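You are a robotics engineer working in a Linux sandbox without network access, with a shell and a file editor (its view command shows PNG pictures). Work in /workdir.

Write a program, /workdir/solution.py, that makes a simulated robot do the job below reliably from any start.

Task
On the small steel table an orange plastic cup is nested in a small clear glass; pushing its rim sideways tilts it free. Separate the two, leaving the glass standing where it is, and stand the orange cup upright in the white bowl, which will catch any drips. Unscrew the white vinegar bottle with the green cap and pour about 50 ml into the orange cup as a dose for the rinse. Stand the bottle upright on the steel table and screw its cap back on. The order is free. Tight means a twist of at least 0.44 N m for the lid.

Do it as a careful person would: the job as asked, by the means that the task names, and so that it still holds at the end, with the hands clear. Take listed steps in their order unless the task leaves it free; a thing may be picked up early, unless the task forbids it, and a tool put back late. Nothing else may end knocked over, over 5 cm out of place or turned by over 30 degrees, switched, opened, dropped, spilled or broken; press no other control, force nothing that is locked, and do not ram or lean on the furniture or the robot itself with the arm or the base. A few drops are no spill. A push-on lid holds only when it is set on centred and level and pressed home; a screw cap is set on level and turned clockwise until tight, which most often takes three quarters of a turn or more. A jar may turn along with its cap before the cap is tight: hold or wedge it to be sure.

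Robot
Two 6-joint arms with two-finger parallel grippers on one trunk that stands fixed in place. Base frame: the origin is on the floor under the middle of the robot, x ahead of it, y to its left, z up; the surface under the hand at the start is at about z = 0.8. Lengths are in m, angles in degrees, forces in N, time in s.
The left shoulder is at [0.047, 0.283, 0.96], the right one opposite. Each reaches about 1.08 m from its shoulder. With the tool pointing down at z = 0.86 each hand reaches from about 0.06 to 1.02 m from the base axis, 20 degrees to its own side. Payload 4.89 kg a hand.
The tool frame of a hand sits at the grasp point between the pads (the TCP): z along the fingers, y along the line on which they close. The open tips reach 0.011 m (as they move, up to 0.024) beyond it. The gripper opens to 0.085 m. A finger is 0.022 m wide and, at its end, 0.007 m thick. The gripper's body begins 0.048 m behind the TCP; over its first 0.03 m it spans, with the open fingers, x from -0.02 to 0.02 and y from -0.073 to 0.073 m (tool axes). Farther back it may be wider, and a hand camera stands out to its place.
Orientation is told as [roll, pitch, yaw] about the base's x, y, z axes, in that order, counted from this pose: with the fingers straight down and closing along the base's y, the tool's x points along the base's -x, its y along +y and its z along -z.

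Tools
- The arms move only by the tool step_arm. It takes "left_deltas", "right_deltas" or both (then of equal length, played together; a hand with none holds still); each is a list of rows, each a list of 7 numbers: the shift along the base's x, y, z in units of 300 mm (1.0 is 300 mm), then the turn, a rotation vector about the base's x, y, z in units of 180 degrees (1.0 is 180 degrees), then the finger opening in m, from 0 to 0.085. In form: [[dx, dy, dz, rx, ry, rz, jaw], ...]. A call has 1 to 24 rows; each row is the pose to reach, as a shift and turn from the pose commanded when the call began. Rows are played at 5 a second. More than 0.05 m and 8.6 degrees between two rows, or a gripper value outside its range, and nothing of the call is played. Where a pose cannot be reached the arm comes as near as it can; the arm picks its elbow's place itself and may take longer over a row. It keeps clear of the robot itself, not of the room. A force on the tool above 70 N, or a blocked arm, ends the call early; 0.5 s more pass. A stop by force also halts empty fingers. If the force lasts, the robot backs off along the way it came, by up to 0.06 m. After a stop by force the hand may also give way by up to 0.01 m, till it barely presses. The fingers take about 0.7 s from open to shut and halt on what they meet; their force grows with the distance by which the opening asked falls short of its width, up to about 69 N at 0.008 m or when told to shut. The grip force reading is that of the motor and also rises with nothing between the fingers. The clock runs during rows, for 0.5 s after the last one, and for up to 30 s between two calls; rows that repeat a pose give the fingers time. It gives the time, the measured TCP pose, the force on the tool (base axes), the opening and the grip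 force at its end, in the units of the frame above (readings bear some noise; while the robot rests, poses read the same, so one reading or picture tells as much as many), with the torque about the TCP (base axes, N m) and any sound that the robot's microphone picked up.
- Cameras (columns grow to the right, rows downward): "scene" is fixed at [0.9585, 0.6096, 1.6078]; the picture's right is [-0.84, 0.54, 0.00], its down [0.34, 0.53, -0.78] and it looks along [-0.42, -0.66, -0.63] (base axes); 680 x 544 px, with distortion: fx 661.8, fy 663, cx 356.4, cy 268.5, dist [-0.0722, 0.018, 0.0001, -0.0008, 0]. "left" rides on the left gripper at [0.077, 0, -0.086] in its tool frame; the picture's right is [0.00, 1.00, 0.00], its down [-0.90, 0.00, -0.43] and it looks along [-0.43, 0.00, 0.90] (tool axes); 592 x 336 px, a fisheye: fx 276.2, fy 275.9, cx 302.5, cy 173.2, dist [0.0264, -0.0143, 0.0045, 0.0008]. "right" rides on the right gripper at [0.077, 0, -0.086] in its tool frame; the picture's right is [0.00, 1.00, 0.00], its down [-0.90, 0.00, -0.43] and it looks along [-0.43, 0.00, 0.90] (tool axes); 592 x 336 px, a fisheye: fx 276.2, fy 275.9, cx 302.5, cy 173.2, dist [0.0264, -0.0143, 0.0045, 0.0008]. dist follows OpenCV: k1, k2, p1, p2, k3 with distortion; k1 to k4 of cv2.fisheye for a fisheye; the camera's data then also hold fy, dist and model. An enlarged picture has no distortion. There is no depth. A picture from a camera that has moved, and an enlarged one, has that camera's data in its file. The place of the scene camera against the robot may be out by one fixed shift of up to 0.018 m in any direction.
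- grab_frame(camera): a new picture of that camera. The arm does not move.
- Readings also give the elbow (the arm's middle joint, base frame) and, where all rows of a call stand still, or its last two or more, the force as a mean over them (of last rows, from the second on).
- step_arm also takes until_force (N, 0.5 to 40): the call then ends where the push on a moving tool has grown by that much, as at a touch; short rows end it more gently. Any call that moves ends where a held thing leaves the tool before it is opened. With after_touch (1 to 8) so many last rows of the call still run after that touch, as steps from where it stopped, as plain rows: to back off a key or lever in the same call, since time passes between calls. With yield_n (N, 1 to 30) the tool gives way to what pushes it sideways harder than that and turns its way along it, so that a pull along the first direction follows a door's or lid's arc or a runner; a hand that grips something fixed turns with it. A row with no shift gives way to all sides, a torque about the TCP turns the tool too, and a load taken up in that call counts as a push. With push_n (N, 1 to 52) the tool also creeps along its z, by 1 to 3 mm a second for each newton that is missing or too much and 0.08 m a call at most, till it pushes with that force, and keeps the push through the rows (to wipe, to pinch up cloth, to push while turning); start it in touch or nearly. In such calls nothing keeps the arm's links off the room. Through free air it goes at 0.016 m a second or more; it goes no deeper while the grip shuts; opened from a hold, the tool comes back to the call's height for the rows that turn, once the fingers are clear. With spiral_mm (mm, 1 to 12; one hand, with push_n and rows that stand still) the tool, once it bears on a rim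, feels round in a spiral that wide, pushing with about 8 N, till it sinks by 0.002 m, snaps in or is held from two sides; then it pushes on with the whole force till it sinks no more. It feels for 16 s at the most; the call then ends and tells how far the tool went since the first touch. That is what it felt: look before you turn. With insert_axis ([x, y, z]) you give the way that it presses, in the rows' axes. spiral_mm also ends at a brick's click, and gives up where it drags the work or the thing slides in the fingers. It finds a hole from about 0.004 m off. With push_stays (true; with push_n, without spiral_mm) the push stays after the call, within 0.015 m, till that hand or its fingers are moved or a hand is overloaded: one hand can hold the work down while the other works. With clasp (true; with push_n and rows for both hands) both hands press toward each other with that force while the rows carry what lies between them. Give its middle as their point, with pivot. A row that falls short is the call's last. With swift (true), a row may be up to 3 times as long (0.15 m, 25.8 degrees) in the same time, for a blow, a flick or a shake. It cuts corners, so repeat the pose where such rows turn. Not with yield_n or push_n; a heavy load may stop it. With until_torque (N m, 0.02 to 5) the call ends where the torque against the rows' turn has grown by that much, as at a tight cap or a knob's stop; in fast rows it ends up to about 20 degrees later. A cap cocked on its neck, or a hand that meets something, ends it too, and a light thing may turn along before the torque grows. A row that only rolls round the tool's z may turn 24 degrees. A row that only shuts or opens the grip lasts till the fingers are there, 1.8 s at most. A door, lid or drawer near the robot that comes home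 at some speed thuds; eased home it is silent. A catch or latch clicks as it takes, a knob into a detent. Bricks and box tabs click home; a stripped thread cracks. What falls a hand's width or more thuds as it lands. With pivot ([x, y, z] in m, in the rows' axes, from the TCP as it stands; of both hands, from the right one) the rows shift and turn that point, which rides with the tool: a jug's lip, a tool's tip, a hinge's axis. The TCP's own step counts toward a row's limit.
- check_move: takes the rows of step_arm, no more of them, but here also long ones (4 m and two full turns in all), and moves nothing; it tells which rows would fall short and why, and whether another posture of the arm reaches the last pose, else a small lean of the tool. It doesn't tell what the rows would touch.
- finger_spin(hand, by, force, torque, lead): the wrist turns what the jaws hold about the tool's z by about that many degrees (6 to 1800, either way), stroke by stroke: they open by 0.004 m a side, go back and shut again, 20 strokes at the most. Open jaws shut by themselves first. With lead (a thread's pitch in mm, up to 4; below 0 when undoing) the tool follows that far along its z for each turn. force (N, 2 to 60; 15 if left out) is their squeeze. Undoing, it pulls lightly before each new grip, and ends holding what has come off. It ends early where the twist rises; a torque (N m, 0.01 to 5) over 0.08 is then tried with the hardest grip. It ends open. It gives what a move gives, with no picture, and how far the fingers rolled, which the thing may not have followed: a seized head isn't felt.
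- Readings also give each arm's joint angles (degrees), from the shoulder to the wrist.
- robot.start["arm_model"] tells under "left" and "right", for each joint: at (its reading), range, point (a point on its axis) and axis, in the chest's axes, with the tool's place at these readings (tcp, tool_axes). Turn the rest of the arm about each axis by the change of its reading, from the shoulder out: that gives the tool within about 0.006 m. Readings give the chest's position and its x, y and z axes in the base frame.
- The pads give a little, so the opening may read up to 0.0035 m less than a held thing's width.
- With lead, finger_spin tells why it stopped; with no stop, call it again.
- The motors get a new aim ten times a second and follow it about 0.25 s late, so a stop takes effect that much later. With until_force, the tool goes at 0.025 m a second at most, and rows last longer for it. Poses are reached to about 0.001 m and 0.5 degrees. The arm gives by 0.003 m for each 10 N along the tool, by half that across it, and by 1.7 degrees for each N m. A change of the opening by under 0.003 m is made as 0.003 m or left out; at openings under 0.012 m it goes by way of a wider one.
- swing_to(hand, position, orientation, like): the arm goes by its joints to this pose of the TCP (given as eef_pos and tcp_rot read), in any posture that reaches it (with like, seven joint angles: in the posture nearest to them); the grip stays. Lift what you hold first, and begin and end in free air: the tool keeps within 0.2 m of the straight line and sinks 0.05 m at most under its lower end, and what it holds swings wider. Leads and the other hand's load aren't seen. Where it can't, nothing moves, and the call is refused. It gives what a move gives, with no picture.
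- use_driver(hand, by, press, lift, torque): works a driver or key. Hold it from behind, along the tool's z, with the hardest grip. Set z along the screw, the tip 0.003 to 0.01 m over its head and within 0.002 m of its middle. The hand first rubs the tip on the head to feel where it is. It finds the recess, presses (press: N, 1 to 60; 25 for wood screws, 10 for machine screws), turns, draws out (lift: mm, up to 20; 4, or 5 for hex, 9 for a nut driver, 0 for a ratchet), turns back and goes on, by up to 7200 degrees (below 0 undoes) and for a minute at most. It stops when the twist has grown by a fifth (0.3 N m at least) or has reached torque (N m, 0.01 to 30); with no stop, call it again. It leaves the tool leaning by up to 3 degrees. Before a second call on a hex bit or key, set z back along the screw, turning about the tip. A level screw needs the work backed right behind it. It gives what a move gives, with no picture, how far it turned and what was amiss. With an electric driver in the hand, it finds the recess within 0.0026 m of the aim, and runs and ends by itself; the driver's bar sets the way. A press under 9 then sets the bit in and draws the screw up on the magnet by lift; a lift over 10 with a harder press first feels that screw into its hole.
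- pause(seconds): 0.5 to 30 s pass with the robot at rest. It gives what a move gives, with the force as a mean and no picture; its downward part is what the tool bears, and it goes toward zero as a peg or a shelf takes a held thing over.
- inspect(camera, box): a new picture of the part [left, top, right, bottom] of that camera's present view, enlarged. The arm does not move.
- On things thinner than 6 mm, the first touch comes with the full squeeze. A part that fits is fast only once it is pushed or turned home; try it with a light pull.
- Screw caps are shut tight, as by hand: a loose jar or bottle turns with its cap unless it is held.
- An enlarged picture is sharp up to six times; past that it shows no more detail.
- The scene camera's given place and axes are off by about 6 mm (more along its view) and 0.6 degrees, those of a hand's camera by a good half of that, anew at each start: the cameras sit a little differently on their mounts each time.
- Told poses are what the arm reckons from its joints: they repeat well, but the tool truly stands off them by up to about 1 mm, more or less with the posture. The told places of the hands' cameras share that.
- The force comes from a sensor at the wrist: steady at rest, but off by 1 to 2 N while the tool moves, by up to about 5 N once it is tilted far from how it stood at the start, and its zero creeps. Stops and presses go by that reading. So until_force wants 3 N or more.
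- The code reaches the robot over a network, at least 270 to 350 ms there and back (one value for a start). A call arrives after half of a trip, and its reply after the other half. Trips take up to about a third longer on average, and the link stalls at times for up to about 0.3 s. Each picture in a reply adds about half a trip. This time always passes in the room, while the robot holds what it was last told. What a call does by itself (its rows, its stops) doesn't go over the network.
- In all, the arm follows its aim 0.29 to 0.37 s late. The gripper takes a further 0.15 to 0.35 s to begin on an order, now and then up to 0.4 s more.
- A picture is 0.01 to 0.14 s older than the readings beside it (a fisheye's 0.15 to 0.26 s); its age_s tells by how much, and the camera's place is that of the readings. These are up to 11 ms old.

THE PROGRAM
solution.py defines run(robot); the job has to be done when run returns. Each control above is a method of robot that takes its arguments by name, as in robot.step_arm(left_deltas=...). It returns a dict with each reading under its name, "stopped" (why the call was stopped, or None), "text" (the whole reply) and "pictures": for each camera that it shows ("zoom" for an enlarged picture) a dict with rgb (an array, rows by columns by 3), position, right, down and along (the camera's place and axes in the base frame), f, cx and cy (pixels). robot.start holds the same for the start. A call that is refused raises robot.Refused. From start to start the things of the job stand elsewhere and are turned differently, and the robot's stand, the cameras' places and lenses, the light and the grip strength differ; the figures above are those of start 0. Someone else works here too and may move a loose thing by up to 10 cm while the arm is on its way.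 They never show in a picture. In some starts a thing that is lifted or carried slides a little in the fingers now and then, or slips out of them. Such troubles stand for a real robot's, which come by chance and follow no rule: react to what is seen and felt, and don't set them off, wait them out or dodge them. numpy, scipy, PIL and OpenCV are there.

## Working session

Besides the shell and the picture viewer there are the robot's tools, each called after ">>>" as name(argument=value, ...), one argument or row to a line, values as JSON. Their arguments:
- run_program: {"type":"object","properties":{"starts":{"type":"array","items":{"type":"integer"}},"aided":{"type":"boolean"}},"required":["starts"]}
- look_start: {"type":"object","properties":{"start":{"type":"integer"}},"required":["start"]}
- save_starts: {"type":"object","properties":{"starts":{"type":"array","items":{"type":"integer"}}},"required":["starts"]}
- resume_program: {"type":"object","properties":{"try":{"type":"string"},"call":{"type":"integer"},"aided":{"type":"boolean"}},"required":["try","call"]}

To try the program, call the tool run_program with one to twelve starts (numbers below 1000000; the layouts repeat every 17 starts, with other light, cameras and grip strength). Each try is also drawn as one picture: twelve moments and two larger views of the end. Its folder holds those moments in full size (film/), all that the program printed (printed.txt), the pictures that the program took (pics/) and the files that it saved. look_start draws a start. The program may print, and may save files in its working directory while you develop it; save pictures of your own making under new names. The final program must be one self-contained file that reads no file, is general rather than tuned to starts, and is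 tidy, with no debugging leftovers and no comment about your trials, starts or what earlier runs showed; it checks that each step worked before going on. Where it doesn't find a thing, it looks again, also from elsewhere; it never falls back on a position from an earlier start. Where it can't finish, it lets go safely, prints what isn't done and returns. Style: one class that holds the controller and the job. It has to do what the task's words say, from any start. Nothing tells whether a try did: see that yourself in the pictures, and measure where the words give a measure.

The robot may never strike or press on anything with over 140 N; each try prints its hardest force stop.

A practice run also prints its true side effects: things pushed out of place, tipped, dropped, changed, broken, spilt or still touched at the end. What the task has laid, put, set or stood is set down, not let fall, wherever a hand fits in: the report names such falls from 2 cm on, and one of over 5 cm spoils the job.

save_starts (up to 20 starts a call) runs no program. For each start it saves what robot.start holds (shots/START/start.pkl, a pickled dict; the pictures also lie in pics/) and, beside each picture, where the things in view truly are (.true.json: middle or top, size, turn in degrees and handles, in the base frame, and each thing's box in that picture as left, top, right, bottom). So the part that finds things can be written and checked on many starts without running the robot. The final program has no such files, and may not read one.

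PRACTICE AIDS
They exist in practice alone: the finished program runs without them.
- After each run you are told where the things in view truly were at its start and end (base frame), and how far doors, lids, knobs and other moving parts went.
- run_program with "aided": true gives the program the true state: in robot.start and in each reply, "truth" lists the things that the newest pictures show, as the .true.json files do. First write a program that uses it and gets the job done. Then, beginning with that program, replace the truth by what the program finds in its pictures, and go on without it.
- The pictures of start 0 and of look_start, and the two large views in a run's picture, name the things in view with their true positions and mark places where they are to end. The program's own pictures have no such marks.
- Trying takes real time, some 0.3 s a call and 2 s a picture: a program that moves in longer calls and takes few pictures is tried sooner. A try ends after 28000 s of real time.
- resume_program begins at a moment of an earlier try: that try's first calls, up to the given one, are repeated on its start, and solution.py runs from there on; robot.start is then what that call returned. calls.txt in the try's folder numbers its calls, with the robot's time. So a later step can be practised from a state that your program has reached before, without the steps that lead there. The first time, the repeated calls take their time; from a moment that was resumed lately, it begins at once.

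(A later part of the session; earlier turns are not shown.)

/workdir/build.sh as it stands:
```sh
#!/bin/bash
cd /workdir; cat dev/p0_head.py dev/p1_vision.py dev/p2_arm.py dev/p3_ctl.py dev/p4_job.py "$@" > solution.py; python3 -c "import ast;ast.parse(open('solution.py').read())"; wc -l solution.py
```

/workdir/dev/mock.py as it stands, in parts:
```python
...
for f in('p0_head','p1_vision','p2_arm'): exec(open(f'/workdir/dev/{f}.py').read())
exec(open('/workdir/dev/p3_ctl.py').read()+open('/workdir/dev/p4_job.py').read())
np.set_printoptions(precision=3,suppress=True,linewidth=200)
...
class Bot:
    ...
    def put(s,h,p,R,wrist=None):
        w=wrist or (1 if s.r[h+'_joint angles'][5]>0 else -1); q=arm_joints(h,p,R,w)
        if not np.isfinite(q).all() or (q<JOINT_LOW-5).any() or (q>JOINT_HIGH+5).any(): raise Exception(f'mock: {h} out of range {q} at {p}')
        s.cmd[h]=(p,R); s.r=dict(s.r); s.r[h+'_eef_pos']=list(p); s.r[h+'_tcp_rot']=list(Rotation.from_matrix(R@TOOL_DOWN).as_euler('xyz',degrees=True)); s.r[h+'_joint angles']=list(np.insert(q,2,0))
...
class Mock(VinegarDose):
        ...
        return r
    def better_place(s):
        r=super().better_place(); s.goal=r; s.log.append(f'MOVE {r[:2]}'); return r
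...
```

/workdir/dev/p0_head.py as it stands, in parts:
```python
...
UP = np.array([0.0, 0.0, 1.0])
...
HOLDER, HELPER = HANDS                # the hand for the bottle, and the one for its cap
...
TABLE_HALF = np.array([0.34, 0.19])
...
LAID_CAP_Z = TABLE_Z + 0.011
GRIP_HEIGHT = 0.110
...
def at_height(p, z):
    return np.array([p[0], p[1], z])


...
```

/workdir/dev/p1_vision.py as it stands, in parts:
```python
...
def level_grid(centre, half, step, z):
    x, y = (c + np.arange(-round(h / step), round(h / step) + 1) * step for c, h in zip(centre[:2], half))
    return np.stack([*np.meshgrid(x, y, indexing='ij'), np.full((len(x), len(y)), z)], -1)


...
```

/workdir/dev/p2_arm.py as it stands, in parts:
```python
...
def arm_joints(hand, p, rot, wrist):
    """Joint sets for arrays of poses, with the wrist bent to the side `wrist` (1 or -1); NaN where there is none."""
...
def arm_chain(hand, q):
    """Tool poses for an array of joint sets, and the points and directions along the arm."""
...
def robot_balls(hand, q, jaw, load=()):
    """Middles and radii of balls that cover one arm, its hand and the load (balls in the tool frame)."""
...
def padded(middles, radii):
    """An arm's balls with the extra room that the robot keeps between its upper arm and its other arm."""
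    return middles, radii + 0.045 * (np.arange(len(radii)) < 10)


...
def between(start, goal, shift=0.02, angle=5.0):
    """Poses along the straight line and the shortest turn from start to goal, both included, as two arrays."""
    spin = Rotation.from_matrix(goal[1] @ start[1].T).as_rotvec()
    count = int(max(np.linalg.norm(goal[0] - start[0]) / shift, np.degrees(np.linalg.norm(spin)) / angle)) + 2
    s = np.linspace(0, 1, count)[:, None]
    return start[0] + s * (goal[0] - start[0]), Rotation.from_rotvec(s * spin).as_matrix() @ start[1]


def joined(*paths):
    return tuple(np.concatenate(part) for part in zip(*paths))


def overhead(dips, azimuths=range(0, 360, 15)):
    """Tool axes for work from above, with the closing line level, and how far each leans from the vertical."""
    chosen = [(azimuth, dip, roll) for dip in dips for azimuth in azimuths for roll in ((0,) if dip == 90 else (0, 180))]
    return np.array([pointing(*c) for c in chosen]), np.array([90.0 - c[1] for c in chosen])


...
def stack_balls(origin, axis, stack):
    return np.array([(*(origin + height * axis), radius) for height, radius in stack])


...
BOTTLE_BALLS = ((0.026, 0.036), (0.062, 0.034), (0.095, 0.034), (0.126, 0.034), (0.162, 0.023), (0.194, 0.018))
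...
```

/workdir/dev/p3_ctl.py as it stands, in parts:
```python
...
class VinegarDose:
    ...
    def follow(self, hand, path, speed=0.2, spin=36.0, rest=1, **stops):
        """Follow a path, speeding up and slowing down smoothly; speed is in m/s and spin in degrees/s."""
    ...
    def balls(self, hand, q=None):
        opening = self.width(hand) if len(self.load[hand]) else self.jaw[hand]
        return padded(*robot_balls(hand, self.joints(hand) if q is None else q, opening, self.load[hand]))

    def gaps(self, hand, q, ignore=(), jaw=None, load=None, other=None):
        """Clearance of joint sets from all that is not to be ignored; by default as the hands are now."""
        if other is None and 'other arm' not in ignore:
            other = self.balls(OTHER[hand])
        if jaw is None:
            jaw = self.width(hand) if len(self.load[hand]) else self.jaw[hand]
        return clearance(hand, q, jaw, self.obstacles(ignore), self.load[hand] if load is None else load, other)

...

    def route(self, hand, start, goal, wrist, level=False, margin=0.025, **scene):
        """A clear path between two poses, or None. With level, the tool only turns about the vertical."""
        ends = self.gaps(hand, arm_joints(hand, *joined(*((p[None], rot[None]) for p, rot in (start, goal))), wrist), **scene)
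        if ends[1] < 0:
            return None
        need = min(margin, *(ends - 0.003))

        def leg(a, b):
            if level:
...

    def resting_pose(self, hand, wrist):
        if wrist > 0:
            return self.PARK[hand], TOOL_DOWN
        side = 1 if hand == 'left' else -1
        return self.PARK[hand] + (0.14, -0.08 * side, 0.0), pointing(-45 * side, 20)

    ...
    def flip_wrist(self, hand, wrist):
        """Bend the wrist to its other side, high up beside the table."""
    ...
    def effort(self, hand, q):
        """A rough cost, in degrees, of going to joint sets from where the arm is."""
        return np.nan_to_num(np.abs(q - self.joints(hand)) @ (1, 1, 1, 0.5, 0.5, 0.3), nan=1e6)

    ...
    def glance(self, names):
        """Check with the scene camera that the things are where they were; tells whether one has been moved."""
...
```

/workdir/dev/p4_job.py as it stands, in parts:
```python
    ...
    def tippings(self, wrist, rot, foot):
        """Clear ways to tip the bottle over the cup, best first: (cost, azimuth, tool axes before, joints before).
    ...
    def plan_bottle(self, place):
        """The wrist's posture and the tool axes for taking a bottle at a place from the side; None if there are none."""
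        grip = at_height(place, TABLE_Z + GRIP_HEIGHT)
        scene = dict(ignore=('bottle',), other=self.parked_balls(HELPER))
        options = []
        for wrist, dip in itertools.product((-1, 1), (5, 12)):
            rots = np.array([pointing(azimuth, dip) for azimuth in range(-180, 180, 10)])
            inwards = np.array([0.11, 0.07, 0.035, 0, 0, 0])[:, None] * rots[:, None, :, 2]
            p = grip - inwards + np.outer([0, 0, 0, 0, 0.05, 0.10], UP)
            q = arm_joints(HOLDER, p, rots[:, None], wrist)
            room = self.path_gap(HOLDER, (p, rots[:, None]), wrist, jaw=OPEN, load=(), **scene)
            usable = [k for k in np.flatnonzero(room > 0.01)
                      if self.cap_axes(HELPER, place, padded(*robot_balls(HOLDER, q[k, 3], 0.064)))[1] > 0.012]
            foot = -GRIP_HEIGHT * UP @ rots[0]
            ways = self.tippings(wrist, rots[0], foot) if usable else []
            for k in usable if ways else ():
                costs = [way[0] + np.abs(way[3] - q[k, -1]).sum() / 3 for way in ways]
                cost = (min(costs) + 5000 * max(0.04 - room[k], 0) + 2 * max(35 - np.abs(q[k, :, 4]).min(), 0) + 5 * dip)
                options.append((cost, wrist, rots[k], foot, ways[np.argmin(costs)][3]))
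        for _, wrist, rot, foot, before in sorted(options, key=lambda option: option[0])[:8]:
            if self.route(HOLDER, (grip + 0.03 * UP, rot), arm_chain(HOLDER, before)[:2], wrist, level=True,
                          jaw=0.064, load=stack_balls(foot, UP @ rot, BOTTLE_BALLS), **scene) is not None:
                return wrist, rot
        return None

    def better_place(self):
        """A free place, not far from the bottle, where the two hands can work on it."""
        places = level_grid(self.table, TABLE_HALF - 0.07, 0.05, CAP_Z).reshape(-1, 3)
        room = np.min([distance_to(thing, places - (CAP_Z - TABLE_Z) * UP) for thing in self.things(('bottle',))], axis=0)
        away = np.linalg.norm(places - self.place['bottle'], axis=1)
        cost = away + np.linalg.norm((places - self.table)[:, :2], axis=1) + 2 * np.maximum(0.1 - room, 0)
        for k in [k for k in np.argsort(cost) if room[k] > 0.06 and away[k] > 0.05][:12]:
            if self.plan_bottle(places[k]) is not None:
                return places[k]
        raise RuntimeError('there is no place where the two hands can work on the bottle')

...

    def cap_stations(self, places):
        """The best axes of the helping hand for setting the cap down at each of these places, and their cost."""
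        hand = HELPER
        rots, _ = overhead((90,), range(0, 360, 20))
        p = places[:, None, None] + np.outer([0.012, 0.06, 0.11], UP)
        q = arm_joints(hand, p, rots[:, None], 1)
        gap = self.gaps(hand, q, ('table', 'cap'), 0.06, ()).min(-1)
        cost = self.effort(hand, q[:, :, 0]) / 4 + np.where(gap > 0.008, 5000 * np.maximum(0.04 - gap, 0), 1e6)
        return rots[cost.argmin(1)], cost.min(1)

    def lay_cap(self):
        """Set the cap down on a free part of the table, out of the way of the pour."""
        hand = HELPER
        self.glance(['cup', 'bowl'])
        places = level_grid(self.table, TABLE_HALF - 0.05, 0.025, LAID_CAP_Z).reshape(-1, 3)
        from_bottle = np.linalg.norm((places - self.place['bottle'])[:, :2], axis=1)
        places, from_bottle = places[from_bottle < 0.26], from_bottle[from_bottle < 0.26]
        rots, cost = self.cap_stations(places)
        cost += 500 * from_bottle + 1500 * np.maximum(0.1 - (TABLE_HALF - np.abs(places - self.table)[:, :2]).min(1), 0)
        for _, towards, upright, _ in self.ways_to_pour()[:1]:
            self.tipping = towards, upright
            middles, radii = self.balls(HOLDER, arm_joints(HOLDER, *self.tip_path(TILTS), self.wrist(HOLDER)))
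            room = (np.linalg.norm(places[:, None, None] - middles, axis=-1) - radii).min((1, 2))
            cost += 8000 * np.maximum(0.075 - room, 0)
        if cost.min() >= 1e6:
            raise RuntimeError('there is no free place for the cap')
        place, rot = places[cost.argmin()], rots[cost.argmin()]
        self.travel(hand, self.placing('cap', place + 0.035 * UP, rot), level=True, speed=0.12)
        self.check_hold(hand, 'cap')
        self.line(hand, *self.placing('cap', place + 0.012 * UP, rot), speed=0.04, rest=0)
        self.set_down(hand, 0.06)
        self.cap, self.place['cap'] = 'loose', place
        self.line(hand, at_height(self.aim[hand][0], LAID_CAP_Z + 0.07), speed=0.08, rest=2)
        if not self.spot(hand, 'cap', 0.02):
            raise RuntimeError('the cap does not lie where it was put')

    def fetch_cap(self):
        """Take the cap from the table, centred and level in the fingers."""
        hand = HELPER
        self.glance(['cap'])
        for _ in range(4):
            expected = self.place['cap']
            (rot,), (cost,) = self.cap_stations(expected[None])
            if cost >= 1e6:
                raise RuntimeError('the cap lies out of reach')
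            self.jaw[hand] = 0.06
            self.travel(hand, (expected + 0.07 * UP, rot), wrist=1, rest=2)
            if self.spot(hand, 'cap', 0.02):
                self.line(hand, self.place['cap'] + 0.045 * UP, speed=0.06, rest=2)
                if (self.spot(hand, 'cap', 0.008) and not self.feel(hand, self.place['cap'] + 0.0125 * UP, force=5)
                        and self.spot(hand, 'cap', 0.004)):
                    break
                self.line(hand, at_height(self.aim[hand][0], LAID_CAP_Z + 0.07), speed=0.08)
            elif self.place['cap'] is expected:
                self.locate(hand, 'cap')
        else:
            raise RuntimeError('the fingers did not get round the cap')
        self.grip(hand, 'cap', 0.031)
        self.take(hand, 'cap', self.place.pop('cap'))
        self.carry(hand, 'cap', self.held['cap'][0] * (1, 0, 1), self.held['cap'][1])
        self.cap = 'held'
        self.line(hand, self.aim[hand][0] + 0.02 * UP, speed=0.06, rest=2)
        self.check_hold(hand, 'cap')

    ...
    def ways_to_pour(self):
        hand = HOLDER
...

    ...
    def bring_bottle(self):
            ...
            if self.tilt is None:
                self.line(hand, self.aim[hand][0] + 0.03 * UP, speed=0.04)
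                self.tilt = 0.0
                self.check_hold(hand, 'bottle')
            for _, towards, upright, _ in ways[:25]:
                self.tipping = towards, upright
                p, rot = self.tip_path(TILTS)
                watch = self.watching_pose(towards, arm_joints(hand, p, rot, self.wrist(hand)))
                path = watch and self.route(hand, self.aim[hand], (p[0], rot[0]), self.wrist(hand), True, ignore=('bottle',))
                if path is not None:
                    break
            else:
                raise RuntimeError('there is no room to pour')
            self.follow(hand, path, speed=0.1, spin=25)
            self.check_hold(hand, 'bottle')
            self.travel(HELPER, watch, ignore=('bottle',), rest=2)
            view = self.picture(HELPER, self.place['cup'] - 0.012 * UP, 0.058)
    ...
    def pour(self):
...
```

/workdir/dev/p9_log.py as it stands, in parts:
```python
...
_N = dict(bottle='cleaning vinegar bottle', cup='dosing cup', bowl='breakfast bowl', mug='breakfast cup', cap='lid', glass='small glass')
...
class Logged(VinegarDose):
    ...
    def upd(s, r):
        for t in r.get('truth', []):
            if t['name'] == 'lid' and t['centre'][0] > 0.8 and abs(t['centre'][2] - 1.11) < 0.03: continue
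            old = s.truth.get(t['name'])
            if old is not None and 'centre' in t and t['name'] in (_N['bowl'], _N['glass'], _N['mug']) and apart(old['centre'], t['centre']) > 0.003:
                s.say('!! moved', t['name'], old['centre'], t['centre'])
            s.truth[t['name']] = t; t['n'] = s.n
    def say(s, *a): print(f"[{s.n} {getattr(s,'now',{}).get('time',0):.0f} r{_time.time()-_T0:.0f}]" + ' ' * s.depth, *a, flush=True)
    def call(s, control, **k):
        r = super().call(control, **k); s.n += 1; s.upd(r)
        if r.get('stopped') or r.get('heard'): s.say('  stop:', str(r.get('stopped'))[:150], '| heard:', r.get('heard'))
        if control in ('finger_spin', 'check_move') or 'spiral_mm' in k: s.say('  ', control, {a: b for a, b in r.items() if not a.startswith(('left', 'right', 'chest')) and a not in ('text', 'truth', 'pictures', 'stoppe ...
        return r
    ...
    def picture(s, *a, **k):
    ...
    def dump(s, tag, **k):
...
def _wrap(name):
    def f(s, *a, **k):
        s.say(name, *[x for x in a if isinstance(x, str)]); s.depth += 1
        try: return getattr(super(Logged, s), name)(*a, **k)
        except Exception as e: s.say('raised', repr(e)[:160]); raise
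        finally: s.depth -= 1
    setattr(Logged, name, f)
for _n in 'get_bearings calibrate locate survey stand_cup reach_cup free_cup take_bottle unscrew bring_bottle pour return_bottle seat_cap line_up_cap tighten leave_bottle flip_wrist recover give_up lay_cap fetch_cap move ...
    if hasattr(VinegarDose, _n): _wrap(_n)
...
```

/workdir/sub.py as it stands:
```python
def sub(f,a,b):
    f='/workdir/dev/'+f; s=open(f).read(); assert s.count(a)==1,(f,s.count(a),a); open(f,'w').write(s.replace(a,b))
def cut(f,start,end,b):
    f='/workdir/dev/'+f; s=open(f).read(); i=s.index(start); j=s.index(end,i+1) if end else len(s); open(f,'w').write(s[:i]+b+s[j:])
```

```bash
cd /workdir && cat > /tmp/ed4.py <<'EOF'
from sub import *
cut('p3_ctl.py', "    def route(self", "    def resting_pose(", '''    def route(self, hand, start, goal, wrist, level=False, tries=500, **scene):
        """A clear path between two poses, or None. With level, the tool only turns about the vertical.

        Where no path straight across at some height is clear, trees of random legs grow from both ends until they meet.
        """
        ends = self.gaps(hand, np.array([arm_joints(hand, *end, wrist) for end in (start, goal)]), **scene)
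        if ends[1] < 0:
            return None

        def leg(a, b):
            qa, qb = arm_joints(hand, *a, wrist), arm_joints(hand, *b, wrist)
            if level or not np.isfinite(qa + qb).all():
                return between(a, b)
            count = int(max(np.abs(qb - qa)[:3].max() / 1.5, np.abs(qb - qa).max() / 4)) + 2
            return arm_chain(hand, np.linspace(qa, qb, count))[:2]

        def clear(path):
            # The margin is smaller only close to an end that has less room itself.
            from_ends = [np.linalg.norm(path[0] - end[0], axis=1) for end in (start, goal)]
            need = np.min([gap - 0.003 + 0.15 * np.maximum(far - 0.05, 0) for gap, far in zip(ends, from_ends)], axis=0)
            q = arm_joints(hand, *path, wrist)
            return (np.abs(np.diff(q, axis=0)) < 45).all() and (self.gaps(hand, q, **scene) >= np.minimum(need, 0.025)).all()

        low, high = sorted((start[0][2], goal[0][2]))
        for z in (low, high, high + 0.03, high + 0.07, high + 0.12, high + 0.18):
            a, b = ((at_height(p, max(p[2], z)), rot) for p, rot in (start, goal))
            if clear(path := joined(between(start, a), leg(a, b), between(b, goal))):
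                return path
        trees = [[start]], [[goal]]
        for k in range(tries):
            near, far = trees[k % 2], trees[1 - k % 2]
            chain = near[int(len(near) * self.random.random() ** 2)]
            towards = self.random.uniform(0, 0.5) * (far[0][0][0] - chain[-1][0])
            spin = Rotation.from_rotvec(self.random.normal(0, 0.3, 3) * (UP if level else 1)).as_matrix()
            via = chain[-1][0] + towards + self.random.normal(0, 0.06, 3), spin @ chain[-1][1]
            if not clear(leg(chain[-1], via)):
                continue
            near.append(chain + [via])
            for other in far[:1] + sorted(far[1:], key=lambda other: np.linalg.norm(other[-1][0] - via[0]))[:2]:
                if clear(leg(via, other[-1])):
                    poses = (near[-1] + other[::-1])[::-1 if k % 2 else 1]
                    return joined(*(leg(a, b) for a, b in zip(poses, poses[1:])))
        return None

    def travel(self, hand, goal, wrist=None, level=False, ignore=(), **how):
        """Go to a pose by a clear path."""
        if wrist is not None and wrist != self.wrist(hand):
            self.flip_wrist(hand, wrist)
        path = self.route(hand, self.aim[hand], goal, self.wrist(hand), level, ignore=ignore)
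        if path is None:
            raise RuntimeError(f'there is no clear way for the {hand} arm')
        self.follow(hand, path, **how)

''')
cut('p4_job.py', "    def cap_stations(", "        for _, towards, upright, _ in self.ways_to_pour()[:1]:", '''    def cap_stations(self, places, other):
        """The best axes of the helping hand for holding the cap at each of these places, and their cost."""
        rots, _ = overhead((90,), range(0, 360, 30))
        q = arm_joints(HELPER, places[:, None, None] + np.outer([0.012, 0.07, 0.13], UP), rots[:, None], 1)
        gap = self.gaps(HELPER, q, ('table', 'cap'), 0.06, (), other).min(-1)
        cost = self.effort(HELPER, q[:, :, 0]) / 4 + np.where(gap > 0.008, 5000 * np.maximum(0.04 - gap, 0), 1e6)
        return rots[cost.argmin(1)], cost.min(1)

    def cap_places(self, bottle):
        """Places on the table, away from its edges, where the cap of a bottle at a place might be put."""
        places = level_grid(self.table, TABLE_HALF - 0.06, 0.026, LAID_CAP_Z).reshape(-1, 3)
        return places[np.abs(np.linalg.norm((places - bottle)[:, :2], axis=1) - 0.19) < 0.09]

    def lay_cap(self):
        """Set the cap down on a free part of the table, out of the way of the pour."""
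        hand = HELPER
        self.glance(['cup', 'bowl'])
        places = self.cap_places(self.place['bottle'])
        rots, cost = self.cap_stations(places, self.balls(HOLDER))
        cost += 500 * np.linalg.norm((places - self.place['bottle'])[:, :2], axis=1)
        cost += 1500 * np.maximum(0.1 - (TABLE_HALF - np.abs(places - self.table)[:, :2]).min(1), 0)
''')
sub('p4_job.py', "(rot,), (cost,) = self.cap_stations(expected[None])", "(rot,), (cost,) = self.cap_stations(expected[None], self.balls(HOLDER))")
cut('p4_job.py', "                options.append((cost, wrist, rots[k], foot", "    def better_place", '''                options.append((cost, wrist, rots[k], q[k, 3], ways[np.argmin(costs)][3]))
        for _, wrist, rot, holding, before in sorted(options, key=lambda option: option[0])[:8]:
            load = stack_balls(-GRIP_HEIGHT * UP @ rot, UP @ rot, BOTTLE_BALLS)
            _, cost = self.cap_stations(self.cap_places(place), padded(*robot_balls(HOLDER, holding, 0.064, load)))
            if (cost < 150).sum() > 3 and self.route(HOLDER, (grip + 0.03 * UP, rot), arm_chain(HOLDER, before)[:2], wrist,
                                                     True, 60, jaw=0.064, load=load, **scene) is not None:
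                return wrist, rot
        return None

''')
sub('p4_job.py', "self.wrist(hand), True, ignore=('bottle',))", "self.wrist(hand), True, 100, ignore=('bottle',))")
sub('p4_job.py', "        ways = self.tippings(wrist, rots[0], foot) if usable else []", "        ways = self.tippings(wrist, rots[0], -GRIP_HEIGHT * UP @ rots[0]) if usable else []")
sub('p4_job.py', "            foot = -GRIP_HEIGHT * UP @ rots[0]\n", "")
sub('mock.py', "    def better_place(s):", """    def follow(s,hand,path,**k):
        L=np.linalg.norm(np.diff(path[0],axis=0),axis=1).sum(); D=np.linalg.norm(path[0][0]-path[0][-1])
        if L>D+0.45: s.log.append(f'LONG {hand[0]} {s.holding[hand]} {L:.2f}/{D:.2f}')
        return super().follow(hand,path,**k)
    def better_place(s):""")
EOF
python3 /tmp/ed4.py && ./build.sh dev/p9_log.py && (OMP_NUM_THREADS=1 timeout 570 python3 dev/mock.py r 125 180 > /tmp/m1.txt & OMP_NUM_THREADS=1 timeout 570 python3 dev/mock.py 0 1 2 3 4 5 6 7 8 9 10 11 12 13 14 15 16 > /tmp/m2.txt;  OMP_NUM_THREADS=1 timeout 400 python3 dev/mock.py r 180 220 >> /tmp/m2.txt; wait; cat /tmp/m1.txt /tmp/m2.txt | grep -v " ok " | cut -c1-260; cat /tmp/m1.txt /tmp/m2.txt | grep -c MOVE;  cat /tmp/m1.txt /tmp/m2.txt | grep -o "LONG[^|c]*" | head -30)
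```

```text
1723 solution.py
55
40
4
```

```bash
cd /workdir && cat > /tmp/ed5.py <<'EOF'
from sub import *
cut('p9_log.py', "            if old is not None and 'centre' in t", "            s.truth[t['name']] = t", '''            short = {v: k for k, v in _N.items()}.get(t['name'])
            if old is not None and short and 'centre' in t:
                busy = getattr(s, 'busy', {}).get(short, -1)
                if busy < old['n'] - 1 and (np.linalg.norm(np.subtract(old['centre'], t['centre'])) > 0.004 or abs(old['tilt'] - t['tilt']) > 5):
                    s.say('!! moved', short, old['centre'], t['centre'], 'tilt', t['tilt'], 'since call', old['n'])
''')
sub('p9_log.py', "r = super().call(control, **k); s.n += 1; s.upd(r)", """r = super().call(control, **k); s.n += 1
        s.busy = dict(getattr(s, 'busy', {}), **{n: s.n for n in list(s.held) + (['cap'] if 'bottle' in s.held and s.cap == 'on' else [])}); s.upd(r)""")
sub('p9_log.py', "s.say('  stop:', str(r.get('stopped'))[:150], '| heard:', r.get('heard'))", "s.say('  stop:' if not r.get('heard') and 'left the tool' not in str(r.get('stopped')) else '!! stop:', str(r.get('stopped'))[:100], '| heard:', r.get('heard'))")
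sub('p9_log.py', "        return r\n    def fit_camera", """        if t is not None:
            now = (t['centre'] - p) @ R; was = s.__dict__.setdefault('was', {}).get(name)
            if was is not None and was[0] == s.takes and np.linalg.norm(now - was[1]) > 0.0022: s.say('!! slid', name, np.round((now - was[1]) * 1000, 1), 'tilt', t['tilt'])
            s.was[name] = s.takes, now
        return r
    def take(s, *a, **k):
        s.takes = getattr(s, 'takes', 0) + 1; return super().take(*a, **k)
    def recover(s):
        s.say('!! recover'); super().recover(); s.picture('scene'); s.dump('recover')
        s.say('!! after', {k: (s.truth.get(m, {}).get('centre'), s.truth.get(m, {}).get('tilt'), s.truth.get(m, {}).get('n')) for k, m in _N.items() if k in ('cup', 'cap', 'bottle')})
    def fit_camera""")
sub('p9_log.py', "stand_cup reach_cup free_cup", "stand_cup reach_cup take_cup")
sub('p9_log.py', "flip_wrist recover give_up", "flip_wrist give_up")
sub('p9_log.py', "    setattr(Logged, name, f)", "    f.__name__ = name; setattr(Logged, name, f)")
sub('p9_log.py', "s.say('raised', repr(e)[:160])", "s.say('!! raised', repr(e)[:160])")
EOF
python3 /tmp/ed5.py; ./build.sh dev/p9_log.py; cat > rep.sh <<'EOF'
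#!/bin/bash
# rep.sh NNN : short report of a run
for d in /workdir/runs/$1_start*; do echo "== $(basename $d) $(tail -1 $d/printed.txt | cut -c1-150)"; grep -E '!!|CRASH|^[a-z ]+: ' $d/printed.txt | uniq | cut -c1-${2:-170} | head -${3:-10}; done
EOF
chmod +x rep.sh
```

```text
1736 solution.py
```

>>> run_program(
  starts=[20,21,22,23,26,27,28,29,30,31,32,33],
  aided=true,
)

```text
start 20: the program ran to its end; ended at 302 s after 156 calls; force stops 0; side effects: none; picture: runs/019_start20/film.png
truly, at the start (base frame, m): dosing cup middle [0.79, -0.08, 0.843], turned 90.0 degrees; breakfast bowl middle [0.569, 0.072, 0.827], turned 179.0 degrees; cleaning vinegar bottle middle [0.438, 0.035, 0.904], turned -138.0 degrees; ware table top [0.65, -0.02, 0.8], turned 90.0 degrees; stud press lever middle [0.649, -0.43, 1.089], turned to -0.0 degrees (shut 0.0, open 19.0); lid middle [0.438, 0.035, 1.0], turned -138.0 degrees; press ram middle [0.69, -0.43, 0.991], slid to -0.0 (shut 0.0, open 0.042); apron strap middle [0.548, -0.425, 0.862], its own corners [[0.586, -0.559, 0.861], [0.594, -0.299, 0.861], [0.523, -0.293, 0.861], [0.514, -0.551, 0.862]], 100% lying open; lid middle [0.94, -0.32, 1.11], turned -100.0 degrees
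truly, at the end (base frame, m): dosing cup middle [0.568, 0.073, 0.839], turned 105.0 degrees; breakfast bowl middle [0.569, 0.072, 0.827], turned 179.0 degrees; cleaning vinegar bottle middle [0.438, 0.035, 0.904], turned -138.0 degrees; ware table top [0.65, -0.02, 0.8], turned 90.0 degrees; stud press lever middle [0.649, -0.43, 1.089], turned to -0.0 degrees (shut 0.0, open 19.0); lid middle [0.438, 0.035, 1.0], turned -138.0 degrees
truly, parts that move: stud press lever turns from 0 (shut) to 19 (open) degrees: -0 at the start, -0 to -0 on the way, -0 at the end; press ram slides from 0 (shut) to 42 (open) mm: -0 at the start, -0 to -0 on the way, -0 at the end
11]   see cup scene None [0.524 0.093 0.874] sc 0.69 dz 0.0 err [-44.  20.]
[152 290 r711]   see bowl scene None [0.536 0.089 0.853] sc 0.59 dz 0.0 err [-33.  17.]
[152 290 r711]   see bottle scene None [0.373  0.0585 1.    ] sc 0.70 dz 63.2 err [-65.   23.5]
[152 290 r712]   see mug scene None [ 0.888 -0.149  0.875] sc 0.93 dz 0.0 err [-22.  -3.]
[153 290 r715] !! after {'bottle': ([0.438, 0.035, 0.904], 0, 153), 'cup': ([0.568, 0.073, 0.839], 0, 153), 'cap': ([0.438, 0.035, 1.0], 0, 153)}
.......................................................................................................................................................................................................................................................................................................................................................................................................................................................................................................................................................................................................................................................................................................................................................................................................................................................................................................................................................................................................................................................................................................................................................................................................................................................................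.....................................................................................................................................................................................................................................................................................................................................................................................................................................................................................................................................................................................................................................................................................................
END ['pour the dose', 'stand the bottle up and screw its cap tight'] poured 0.0 t 302 calls 156 cpu 34

start 21: the program ran to its end; ended at 354 s after 182 calls; force stops 0; side effects: none; picture: runs/019_start21/film.png
truly, at the start (base frame, m): dosing cup middle [0.656, 0.07, 0.843], turned 90.0 degrees; breakfast bowl middle [0.453, -0.075, 0.827], turned 96.0 degrees; cleaning vinegar bottle middle [0.281, 0.167, 0.904], turned -79.0 degrees; ware table top [0.6, 0.08, 0.8], turned 90.0 degrees; stud press lever middle [0.599, -0.33, 1.089], turned to -0.0 degrees (shut 0.0, open 19.0); press ram middle [0.64, -0.33, 0.991], slid to -0.0 (shut 0.0, open 0.042); apron strap middle [0.498, -0.325, 0.862], its own corners [[0.536, -0.459, 0.861], [0.544, -0.199, 0.861], [0.473, -0.193, 0.861], [0.464, -0.451, 0.862]], 100% lying open; lid middle [0.89, -0.22, 1.11], turned -100.0 degrees; softener bottle middle [0.89, -0.22, 0.989], turned -100.0 degrees; small glass middle [0.656, 0.07, 0.825], turned 90.0 degrees; breakfast cup middle [0.776, 0.004, 0.838], turned 90.0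 degrees; lid middle [0.281, 0.167, 1.0], turned -79.0 degrees; press stud middle [0.73, -0.435, 0.863], turned 90.0 degrees
truly, at the end (base frame, m): dosing cup middle [0.454, -0.077, 0.839], turned 61.0 degrees; breakfast bowl middle [0.453, -0.075, 0.827], turned 95.0 degrees; cleaning vinegar bottle middle [0.466, 0.11, 0.904], turned -78.0 degrees; ware table top [0.6, 0.08, 0.8], turned 90.0 degrees; stud press lever middle [0.599, -0.33, 1.089], turned to -0.0 degrees (shut 0.0, open 19.0); lid middle [0.466, 0.11, 1.0], turned -78.0 degrees; press ram middle [0.64, -0.33, 0.991], slid to -0.0 (shut 0.0, open 0.042); apron strap middle [0.498, -0.325, 0.862], its own corners [[0.536, -0.459, 0.861], [0.544, -0.199, 0.861], [0.473, -0.193, 0.861], [0.464, -0.451, 0.862]], 100% lying open
truly, parts that move: stud press lever turns from 0 (shut) to 19 (open) degrees: -0 at the start, -0 to -0 on the way, -0 at the end; press ram slides from 0 (shut) to 42 (open) mm: -0 at the start, -0 to -0 on the way, -0 at the end
 see cup scene None [ 0.397 -0.076  0.874] sc 0.84 dz 0.0 err [-57.   1.]
[179 345 r877]   see bowl scene None [ 0.395 -0.076  0.853] sc 0.64 dz 0.0 err [-58.  -1.]
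[179 345 r877]   see bottle scene None [0.4004 0.1186 1.    ] sc 0.78 dz 57.5 err [-65.6   8.6]
[179 345 r877]   see mug scene None [ 0.737 -0.004  0.875] sc 0.88 dz 0.0 err [-39.  -8.]
[180 345 r880] !! after {'bottle': ([0.466, 0.11, 0.904], 0, 180), 'cup': ([0.454, -0.077, 0.839], 0, 180), 'cap': ([0.466, 0.11, 1.0], 0, 180)}
............................................................................................................................................................................................................................................................................................................................................................................................................................................................................................................................................................................................................................................................................................................................................................................................................................................................................................................................................................................................................................................................................................................................................................................................................................................................................................................................................................................................................................................................................................................................................................................................................................................................................................................................................................................................................................................................................................................................................................................
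END ['pour the dose', 'stand the bottle up and screw its cap tight'] poured 0.0 t 354 calls 182 cpu 35

start 22: the program ran to its end; ended at 369 s after 202 calls; force stops 0; side effects: none; picture: runs/019_start22/film.png
truly, at the start (base frame, m): dosing cup middle [0.79, -0.105, 0.843], turned 90.0 degrees; breakfast bowl middle [0.727, 0.081, 0.827], turned 95.0 degrees; cleaning vinegar bottle middle [0.373, -0.097, 0.904], turned 19.0 degrees; ware table top [0.65, -0.02, 0.8], turned 90.0 degrees; lid middle [0.373, -0.097, 1.0], turned 19.0 degrees; stud press lever middle [0.649, -0.43, 1.089], turned to -0.0 degrees (shut 0.0, open 19.0); press ram middle [0.69, -0.43, 0.991], slid to -0.0 (shut 0.0, open 0.042); apron strap middle [0.548, -0.425, 0.862], its own corners [[0.586, -0.559, 0.861], [0.594, -0.299, 0.861], [0.523, -0.293, 0.861], [0.514, -0.551, 0.862]], 100% lying open; lid middle [0.94, -0.32, 1.11], turned -100.0 degrees
truly, at the end (base frame, m): dosing cup middle [0.727, 0.081, 0.839], turned 105.0 degrees; breakfast bowl middle [0.727, 0.081, 0.827], turned 95.0 degrees; cleaning vinegar bottle middle [0.372, -0.097, 0.904], turned 19.0 degrees; ware table top [0.65, -0.02, 0.8], turned 90.0 degrees; lid middle [0.372, -0.097, 1.001], turned 79.0 degrees; stud press lever middle [0.649, -0.43, 1.089], turned to -0.0 degrees (shut 0.0, open 19.0)
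truly, parts that move: stud press lever turns from 0 (shut) to 19 (open) degrees: -0 at the start, -0 to -0 on the way, -0 at the end; press ram slides from 0 (shut) to 42 (open) mm: -0 at the start, -0 to -0 on the way, -0 at the end
err [-0.1 -0.3]
[192 318 r1572]    stop: stopped in row 17 (right hand): the force on the tool changed by as much as was asked; the commanded | heard: None
[193 320 r1578] tighten
[195 352 r1661]    stop: the twist at the wrist rose to the torque asked for | heard: None
[195 352 r1661]     finger_spin {'time': 351.7, 'fingers rolled': 264.0, 'strokes': 4} [0.3722, -0.0976, 1.0124] 0.0521 [0.372, -0.097, 1.001] | rolled 264.0
[197 354 r1678]    see bottle right 0.02 [ 0.3718 -0.0978  1.    ] sc 0.99 dz -0.4 err [-0.2 -0.8]
[197 354 r1678] leave_bottle
.......................................................................................................................................................................................................................................................................................................................................................................................................................................................................................................................................................................................................................................................................................................................................................................................................................................................................................................................................................................................................................................................................................................................................................................................................................................................................................................................................................................................................................................................................................................................................................................................................................................................................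.....................................................................................................................................................................................................................................................................................................
END [] poured 56.3 t 369 calls 202 cpu 12

start 23: the program ran to its end; ended at 375 s after 196 calls; force stops 0; side effects: none; picture: runs/019_start23/film.png
truly, at the start (base frame, m): dosing cup middle [0.739, 0.07, 0.843], turned 90.0 degrees; breakfast bowl middle [0.433, 0.203, 0.827], turned 15.0 degrees; cleaning vinegar bottle middle [0.477, 0.018, 0.904], turned -10.0 degrees; ware table top [0.65, 0.08, 0.8], turned 90.0 degrees; lid middle [0.477, 0.018, 1.0], turned -10.0 degrees; stud press lever middle [0.649, -0.33, 1.089], turned to -0.0 degrees (shut 0.0, open 19.0); press ram middle [0.69, -0.33, 0.991], slid to -0.0 (shut 0.0, open 0.042); apron strap middle [0.548, -0.325, 0.862], its own corners [[0.586, -0.459, 0.861], [0.594, -0.199, 0.861], [0.523, -0.193, 0.861], [0.514, -0.451, 0.862]], 100% lying open; small glass middle [0.739, 0.07, 0.825], turned 90.0 degrees
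truly, at the end (base frame, m): dosing cup middle [0.434, 0.204, 0.839], turned 105.0 degrees; breakfast bowl middle [0.433, 0.203, 0.827], turned 15.0 degrees; cleaning vinegar bottle middle [0.476, 0.015, 0.904], turned -5.0 degrees; ware table top [0.65, 0.08, 0.8], turned 90.0 degrees; stud press lever middle [0.649, -0.33, 1.089], turned to -0.0 degrees (shut 0.0, open 19.0); lid middle [0.476, 0.015, 1.001], turned -36.0 degrees; press ram middle [0.69, -0.33, 0.991], slid to -0.0 (shut 0.0, open 0.042); apron strap middle [0.548, -0.325, 0.862], its own corners [[0.586, -0.459, 0.861], [0.594, -0.199, 0.861], [0.523, -0.193, 0.861], [0.514, -0.451, 0.862]], 100% lying open
truly, parts that move: stud press lever turns from 0 (shut) to 19 (open) degrees: -0 at the start, -0 to -0 on the way, -0 at the end; press ram slides from 0 (shut) to 42 (open) mm: -0 at the start, -0 to -0 on the way, -0 at the end
t sank and bears again, or is held from two sides; the commanded pose is now the measured one'} [0.477, 0.0157, 1.016] 0.0356 [0.476, 0.016, 1.004] | rolled None
[187 327 r1408] tighten
[189 358 r1499]    stop: the twist at the wrist rose to the torque asked for | heard: None
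[189 358 r1499]     finger_spin {'time': 357.6, 'fingers rolled': 259.0, 'strokes': 4} [0.4762, 0.0152, 1.014] 0.0521 [0.476, 0.016, 1.001] | rolled 259.0
[191 360 r1511]    see bottle right 0.02 [0.477  0.0151 1.    ] sc 1.00 dz -0.2 err [ 1.  -0.9]
[191 360 r1511] leave_bottle
............................................................................................................................................................................................................................................................................................................................................................................................................................................................................................................................................................................................................................................................................................................................................................................................................................................................................................................................................................................................................................................................................................................................................................................................................................................................................................................................................................................................................................................................................................................................................................................................................................................................................................................................................................................................................................................................................................................................................................................
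END [] poured 53.8 t 375 calls 196 cpu 12

start 26: the program ran to its end; ended at 393 s after 200 calls; force stops 0; side effects: none; picture: runs/019_start26/film.png
truly, at the start (base frame, m): dosing cup middle [0.761, -0.03, 0.843], turned 90.0 degrees; breakfast bowl middle [0.422, 0.065, 0.827], turned -104.0 degrees; cleaning vinegar bottle middle [0.533, -0.152, 0.904], turned -77.0 degrees; ware table top [0.65, -0.02, 0.8], turned 90.0 degrees; stud press lever middle [0.649, -0.43, 1.089], turned to -0.0 degrees (shut 0.0, open 19.0); lid middle [0.533, -0.152, 1.0], turned -77.0 degrees; press ram middle [0.69, -0.43, 0.991], slid to -0.0 (shut 0.0, open 0.042); apron strap middle [0.548, -0.425, 0.862], its own corners [[0.586, -0.559, 0.861], [0.594, -0.299, 0.861], [0.523, -0.293, 0.861], [0.514, -0.551, 0.862]], 100% lying open; lid middle [0.94, -0.32, 1.11], turned -100.0 degrees
truly, at the end (base frame, m): dosing cup middle [0.422, 0.064, 0.839], turned 105.0 degrees; breakfast bowl middle [0.422, 0.065, 0.827], turned -104.0 degrees; cleaning vinegar bottle middle [0.532, -0.153, 0.904], turned -74.0 degrees; ware table top [0.65, -0.02, 0.8], turned 90.0 degrees; lid middle [0.532, -0.153, 1.001], turned -143.0 degrees; stud press lever middle [0.649, -0.43, 1.089], turned to -0.0 degrees (shut 0.0, open 19.0)
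truly, parts that move: stud press lever turns from 0 (shut) to 19 (open) degrees: -0 at the start, -0 to -0 on the way, -0 at the end; press ram slides from 0 (shut) to 42 (open) mm: -0 at the start, -0 to -0 on the way, -0 at the end
err [-0.1 -0.6]
[189 339 r1541]    stop: stopped in row 17 (right hand): the force on the tool changed by as much as was asked; the commanded | heard: None
[190 341 r1545] tighten
[192 372 r1645]    stop: the twist at the wrist rose to the torque asked for | heard: None
[192 372 r1645]     finger_spin {'time': 372.2, 'fingers rolled': 258.0, 'strokes': 4} [0.5325, -0.1526, 1.0124] 0.0517 [0.533, -0.153, 1.001] | rolled 258.0
[194 375 r1657]    see bottle right 0.02 [ 0.532  -0.1534  1.    ] sc 1.00 dz -0.2 err [-1.  -0.4]
[194 375 r1657] leave_bottle
.......................................................................................................................................................................................................................................................................................................................................................................................................................................................................................................................................................................................................................................................................................................................................................................................................................................................................................................................................................................................................................................................................................................................................................................................................................................................................................................................................................................................................................................................................................................................................................................................................................................................................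.....................................................................................................................................................................................................................................................................................................
END [] poured 60.3 t 393 calls 200 cpu 14

start 27: the program ran to its end; ended at 371 s after 211 calls; force stops 0; side effects: none; picture: runs/019_start27/film.png
truly, at the start (base frame, m): dosing cup middle [0.79, 0.151, 0.843], turned 90.0 degrees; breakfast bowl middle [0.624, 0.015, 0.827], turned 91.0 degrees; cleaning vinegar bottle middle [0.473, 0.13, 0.904], turned -40.0 degrees; ware table top [0.65, 0.03, 0.8], turned 90.0 degrees; lid middle [0.473, 0.13, 1.0], turned -40.0 degrees; stud press lever middle [0.649, -0.38, 1.089], turned to -0.0 degrees (shut 0.0, open 19.0); press ram middle [0.69, -0.38, 0.991], slid to -0.0 (shut 0.0, open 0.042); apron strap middle [0.548, -0.375, 0.862], its own corners [[0.586, -0.509, 0.861], [0.594, -0.249, 0.861], [0.523, -0.243, 0.861], [0.514, -0.501, 0.862]], 100% lying open
truly, at the end (base frame, m): dosing cup middle [0.624, 0.016, 0.839], turned 75.0 degrees; breakfast bowl middle [0.624, 0.015, 0.827], turned 91.0 degrees; cleaning vinegar bottle middle [0.471, 0.13, 0.904], turned -39.0 degrees; ware table top [0.65, 0.03, 0.8], turned 90.0 degrees; lid middle [0.471, 0.13, 1.001], turned -39.0 degrees; stud press lever middle [0.649, -0.38, 1.089], turned to -0.0 degrees (shut 0.0, open 19.0); press ram middle [0.69, -0.38, 0.991], slid to -0.0 (shut 0.0, open 0.042)
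truly, parts that move: stud press lever turns from 0 (shut) to 19 (open) degrees: -0 at the start, -0 to -0 on the way, -0 at the end; press ram slides from 0 (shut) to 42 (open) mm: -0 at the start, -0 to -0 on the way, -0 at the end
0.69 dz 2.1 err [0.4 0.6]
[201 320 r1542]    stop: stopped in row 17 (right hand): the force on the tool changed by as much as was asked; the commanded | heard: None
[202 322 r1546] tighten
[204 353 r1614]    stop: the twist at the wrist rose to the torque asked for | heard: None
[204 353 r1614]     finger_spin {'time': 352.8, 'fingers rolled': 250.0, 'strokes': 4} [0.4707, 0.1301, 1.0129] 0.052 [0.471, 0.13, 1.001] | rolled 250.0
[206 356 r1624]    see bottle right 0.02 [0.4712 0.1307 1.    ] sc 0.99 dz 0.9 err [0.2 0.7]
[206 356 r1624] leave_bottle
.......................................................................................................................................................................................................................................................................................................................................................................................................................................................................................................................................................................................................................................................................................................................................................................................................................................................................................................................................................................................................................................................................................................................................................................................................................................................................................................................................................................................................................................................................................................................................................................................................................................................................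.....................................................................................................................................................................................................................................................................................................
END [] poured 53.3 t 371 calls 211 cpu 13

start 28: the program ran to its end; ended at 368 s after 190 calls; force stops 0; side effects: none; picture: runs/019_start28/film.png
truly, at the start (base frame, m): dosing cup middle [0.78, -0.03, 0.843], turned 90.0 degrees; breakfast bowl middle [0.414, 0.079, 0.827], turned -58.0 degrees; cleaning vinegar bottle middle [0.583, 0.119, 0.904], turned -120.0 degrees; ware table top [0.6, -0.02, 0.8], turned 90.0 degrees; lid middle [0.583, 0.119, 1.0], turned -120.0 degrees; stud press lever middle [0.599, -0.43, 1.089], turned to -0.0 degrees (shut 0.0, open 19.0); press ram middle [0.64, -0.43, 0.991], slid to -0.0 (shut 0.0, open 0.042); apron strap middle [0.498, -0.425, 0.862], its own corners [[0.536, -0.559, 0.861], [0.544, -0.299, 0.861], [0.473, -0.293, 0.861], [0.464, -0.551, 0.862]], 100% lying open
truly, at the end (base frame, m): dosing cup middle [0.416, 0.08, 0.839], turned 120.0 degrees; breakfast bowl middle [0.414, 0.079, 0.827], turned -57.0 degrees; cleaning vinegar bottle middle [0.582, 0.118, 0.904], turned -116.0 degrees; ware table top [0.6, -0.02, 0.8], turned 90.0 degrees; stud press lever middle [0.599, -0.43, 1.089], turned to -0.0 degrees (shut 0.0, open 19.0); lid middle [0.582, 0.118, 1.0], turned -30.0 degrees; press ram middle [0.64, -0.43, 0.991], slid to -0.0 (shut 0.0, open 0.042); apron strap middle [0.498, -0.425, 0.862], its own corners [[0.536, -0.559, 0.861], [0.544, -0.299, 0.861], [0.473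, -0.293, 0.861], [0.464, -0.551, 0.862]], 100% lying open
truly, parts that move: stud press lever turns from 0 (shut) to 19 (open) degrees: -0 at the start, -0 to -0 on the way, -0 at the end; press ram slides from 0 (shut) to 42 (open) mm: -0 at the start, -0 to -0 on the way, -0 at the end
sank and bears again, or is held from two sides; the commanded pose is now the measured one'} [0.5813, 0.1179, 1.0163] 0.0351 [0.582, 0.119, 1.004] | rolled None
[181 317 r1443] tighten
[183 349 r1521]    stop: the twist at the wrist rose to the torque asked for | heard: None
[183 349 r1521]     finger_spin {'time': 349.3, 'fingers rolled': 246.0, 'strokes': 4} [0.5818, 0.1183, 1.0124] 0.0519 [0.582, 0.118, 1.001] | rolled 246.0
[185 352 r1530]    see bottle right 0.02 [0.5811 0.1188 1.    ] sc 1.00 dz 0.3 err [-0.9  0.8]
[185 352 r1530] leave_bottle
............................................................................................................................................................................................................................................................................................................................................................................................................................................................................................................................................................................................................................................................................................................................................................................................................................................................................................................................................................................................................................................................................................................................................................................................................................................................................................................................................................................................................................................................................................................................................................................................................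................................................................................................................................................................................................................................................................................................................................................................
END [] poured 52.3 t 368 calls 190 cpu 14

start 29: the program ran to its end; ended at 391 s after 203 calls; force stops 0; side effects: none; picture: runs/019_start29/film.png
truly, at the start (base frame, m): dosing cup middle [0.79, 0.064, 0.843], turned 90.0 degrees; breakfast bowl middle [0.487, 0.04, 0.827], turned 97.0 degrees; cleaning vinegar bottle middle [0.49, 0.187, 0.904], turned -86.0 degrees; ware table top [0.65, 0.03, 0.8], turned 90.0 degrees; lid middle [0.49, 0.187, 1.0], turned -86.0 degrees; stud press lever middle [0.649, -0.38, 1.089], turned to -0.0 degrees (shut 0.0, open 19.0); press ram middle [0.69, -0.38, 0.991], slid to -0.0 (shut 0.0, open 0.042)
truly, at the end (base frame, m): dosing cup middle [0.487, 0.042, 0.839], turned 76.0 degrees; breakfast bowl middle [0.487, 0.04, 0.827], turned 97.0 degrees; cleaning vinegar bottle middle [0.491, 0.189, 0.904], turned -97.0 degrees; ware table top [0.65, 0.03, 0.8], turned 90.0 degrees; lid middle [0.491, 0.189, 1.001], turned 175.0 degrees; stud press lever middle [0.649, -0.38, 1.089], turned to -0.0 degrees (shut 0.0, open 19.0); press ram middle [0.69, -0.38, 0.991], slid to -0.0 (shut 0.0, open 0.042)
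truly, parts that move: stud press lever turns from 0 (shut) to 19 (open) degrees: -0 at the start, -0 to -0 on the way, -0 at the end; press ram slides from 0 (shut) to 42 (open) mm: -0 at the start, -0 to -0 on the way, -0 at the end
t sank and bears again, or is held from two sides; the commanded pose is now the measured one'} [0.488, 0.1856, 1.0163] 0.0351 [0.489, 0.186, 1.004] | rolled None
[194 340 r1490] tighten
[196 372 r1586]    stop: the twist at the wrist rose to the torque asked for | heard: None
[196 372 r1586]     finger_spin {'time': 371.7, 'fingers rolled': 253.0, 'strokes': 4} [0.4899, 0.1887, 1.013] 0.0519 [0.49, 0.189, 1.001] | rolled 253.0
[198 374 r1597]    see bottle right 0.02 [0.4905 0.1877 1.    ] sc 0.99 dz -0.8 err [-0.5 -1.3]
[198 374 r1597] leave_bottle
.......................................................................................................................................................................................................................................................................................................................................................................................................................................................................................................................................................................................................................................................................................................................................................................................................................................................................................................................................................................................................................................................................................................................................................................................................................................................................................................................................................................................................................................................................................................................................................................................................................................................................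.....................................................................................................................................................................................................................................................................................................
END [] poured 60.8 t 391 calls 203 cpu 13

start 30: the program ran to its end; ended at 367 s after 190 calls; force stops 0; side effects: none; picture: runs/019_start30/film.png
truly, at the start (base frame, m): dosing cup middle [0.79, -0.065, 0.843], turned 90.0 degrees; breakfast bowl middle [0.459, -0.031, 0.827], turned 70.0 degrees; cleaning vinegar bottle middle [0.557, 0.101, 0.904], turned -83.0 degrees; ware table top [0.65, 0.03, 0.8], turned 90.0 degrees; lid middle [0.557, 0.101, 1.0], turned -83.0 degrees; stud press lever middle [0.649, -0.38, 1.089], turned to -0.0 degrees (shut 0.0, open 19.0); press ram middle [0.69, -0.38, 0.991], slid to -0.0 (shut 0.0, open 0.042); apron strap middle [0.548, -0.375, 0.862], its own corners [[0.586, -0.509, 0.861], [0.594, -0.249, 0.861], [0.523, -0.243, 0.861], [0.514, -0.501, 0.862]], 100% lying open
truly, at the end (base frame, m): dosing cup middle [0.459, -0.031, 0.839], turned 105.0 degrees; breakfast bowl middle [0.459, -0.031, 0.827], turned 70.0 degrees; cleaning vinegar bottle middle [0.555, 0.103, 0.904], turned -94.0 degrees; ware table top [0.65, 0.03, 0.8], turned 90.0 degrees; stud press lever middle [0.649, -0.38, 1.089], turned to -0.0 degrees (shut 0.0, open 19.0); lid middle [0.555, 0.103, 1.001], turned -33.0 degrees; press ram middle [0.69, -0.38, 0.991], slid to -0.0 (shut 0.0, open 0.042)
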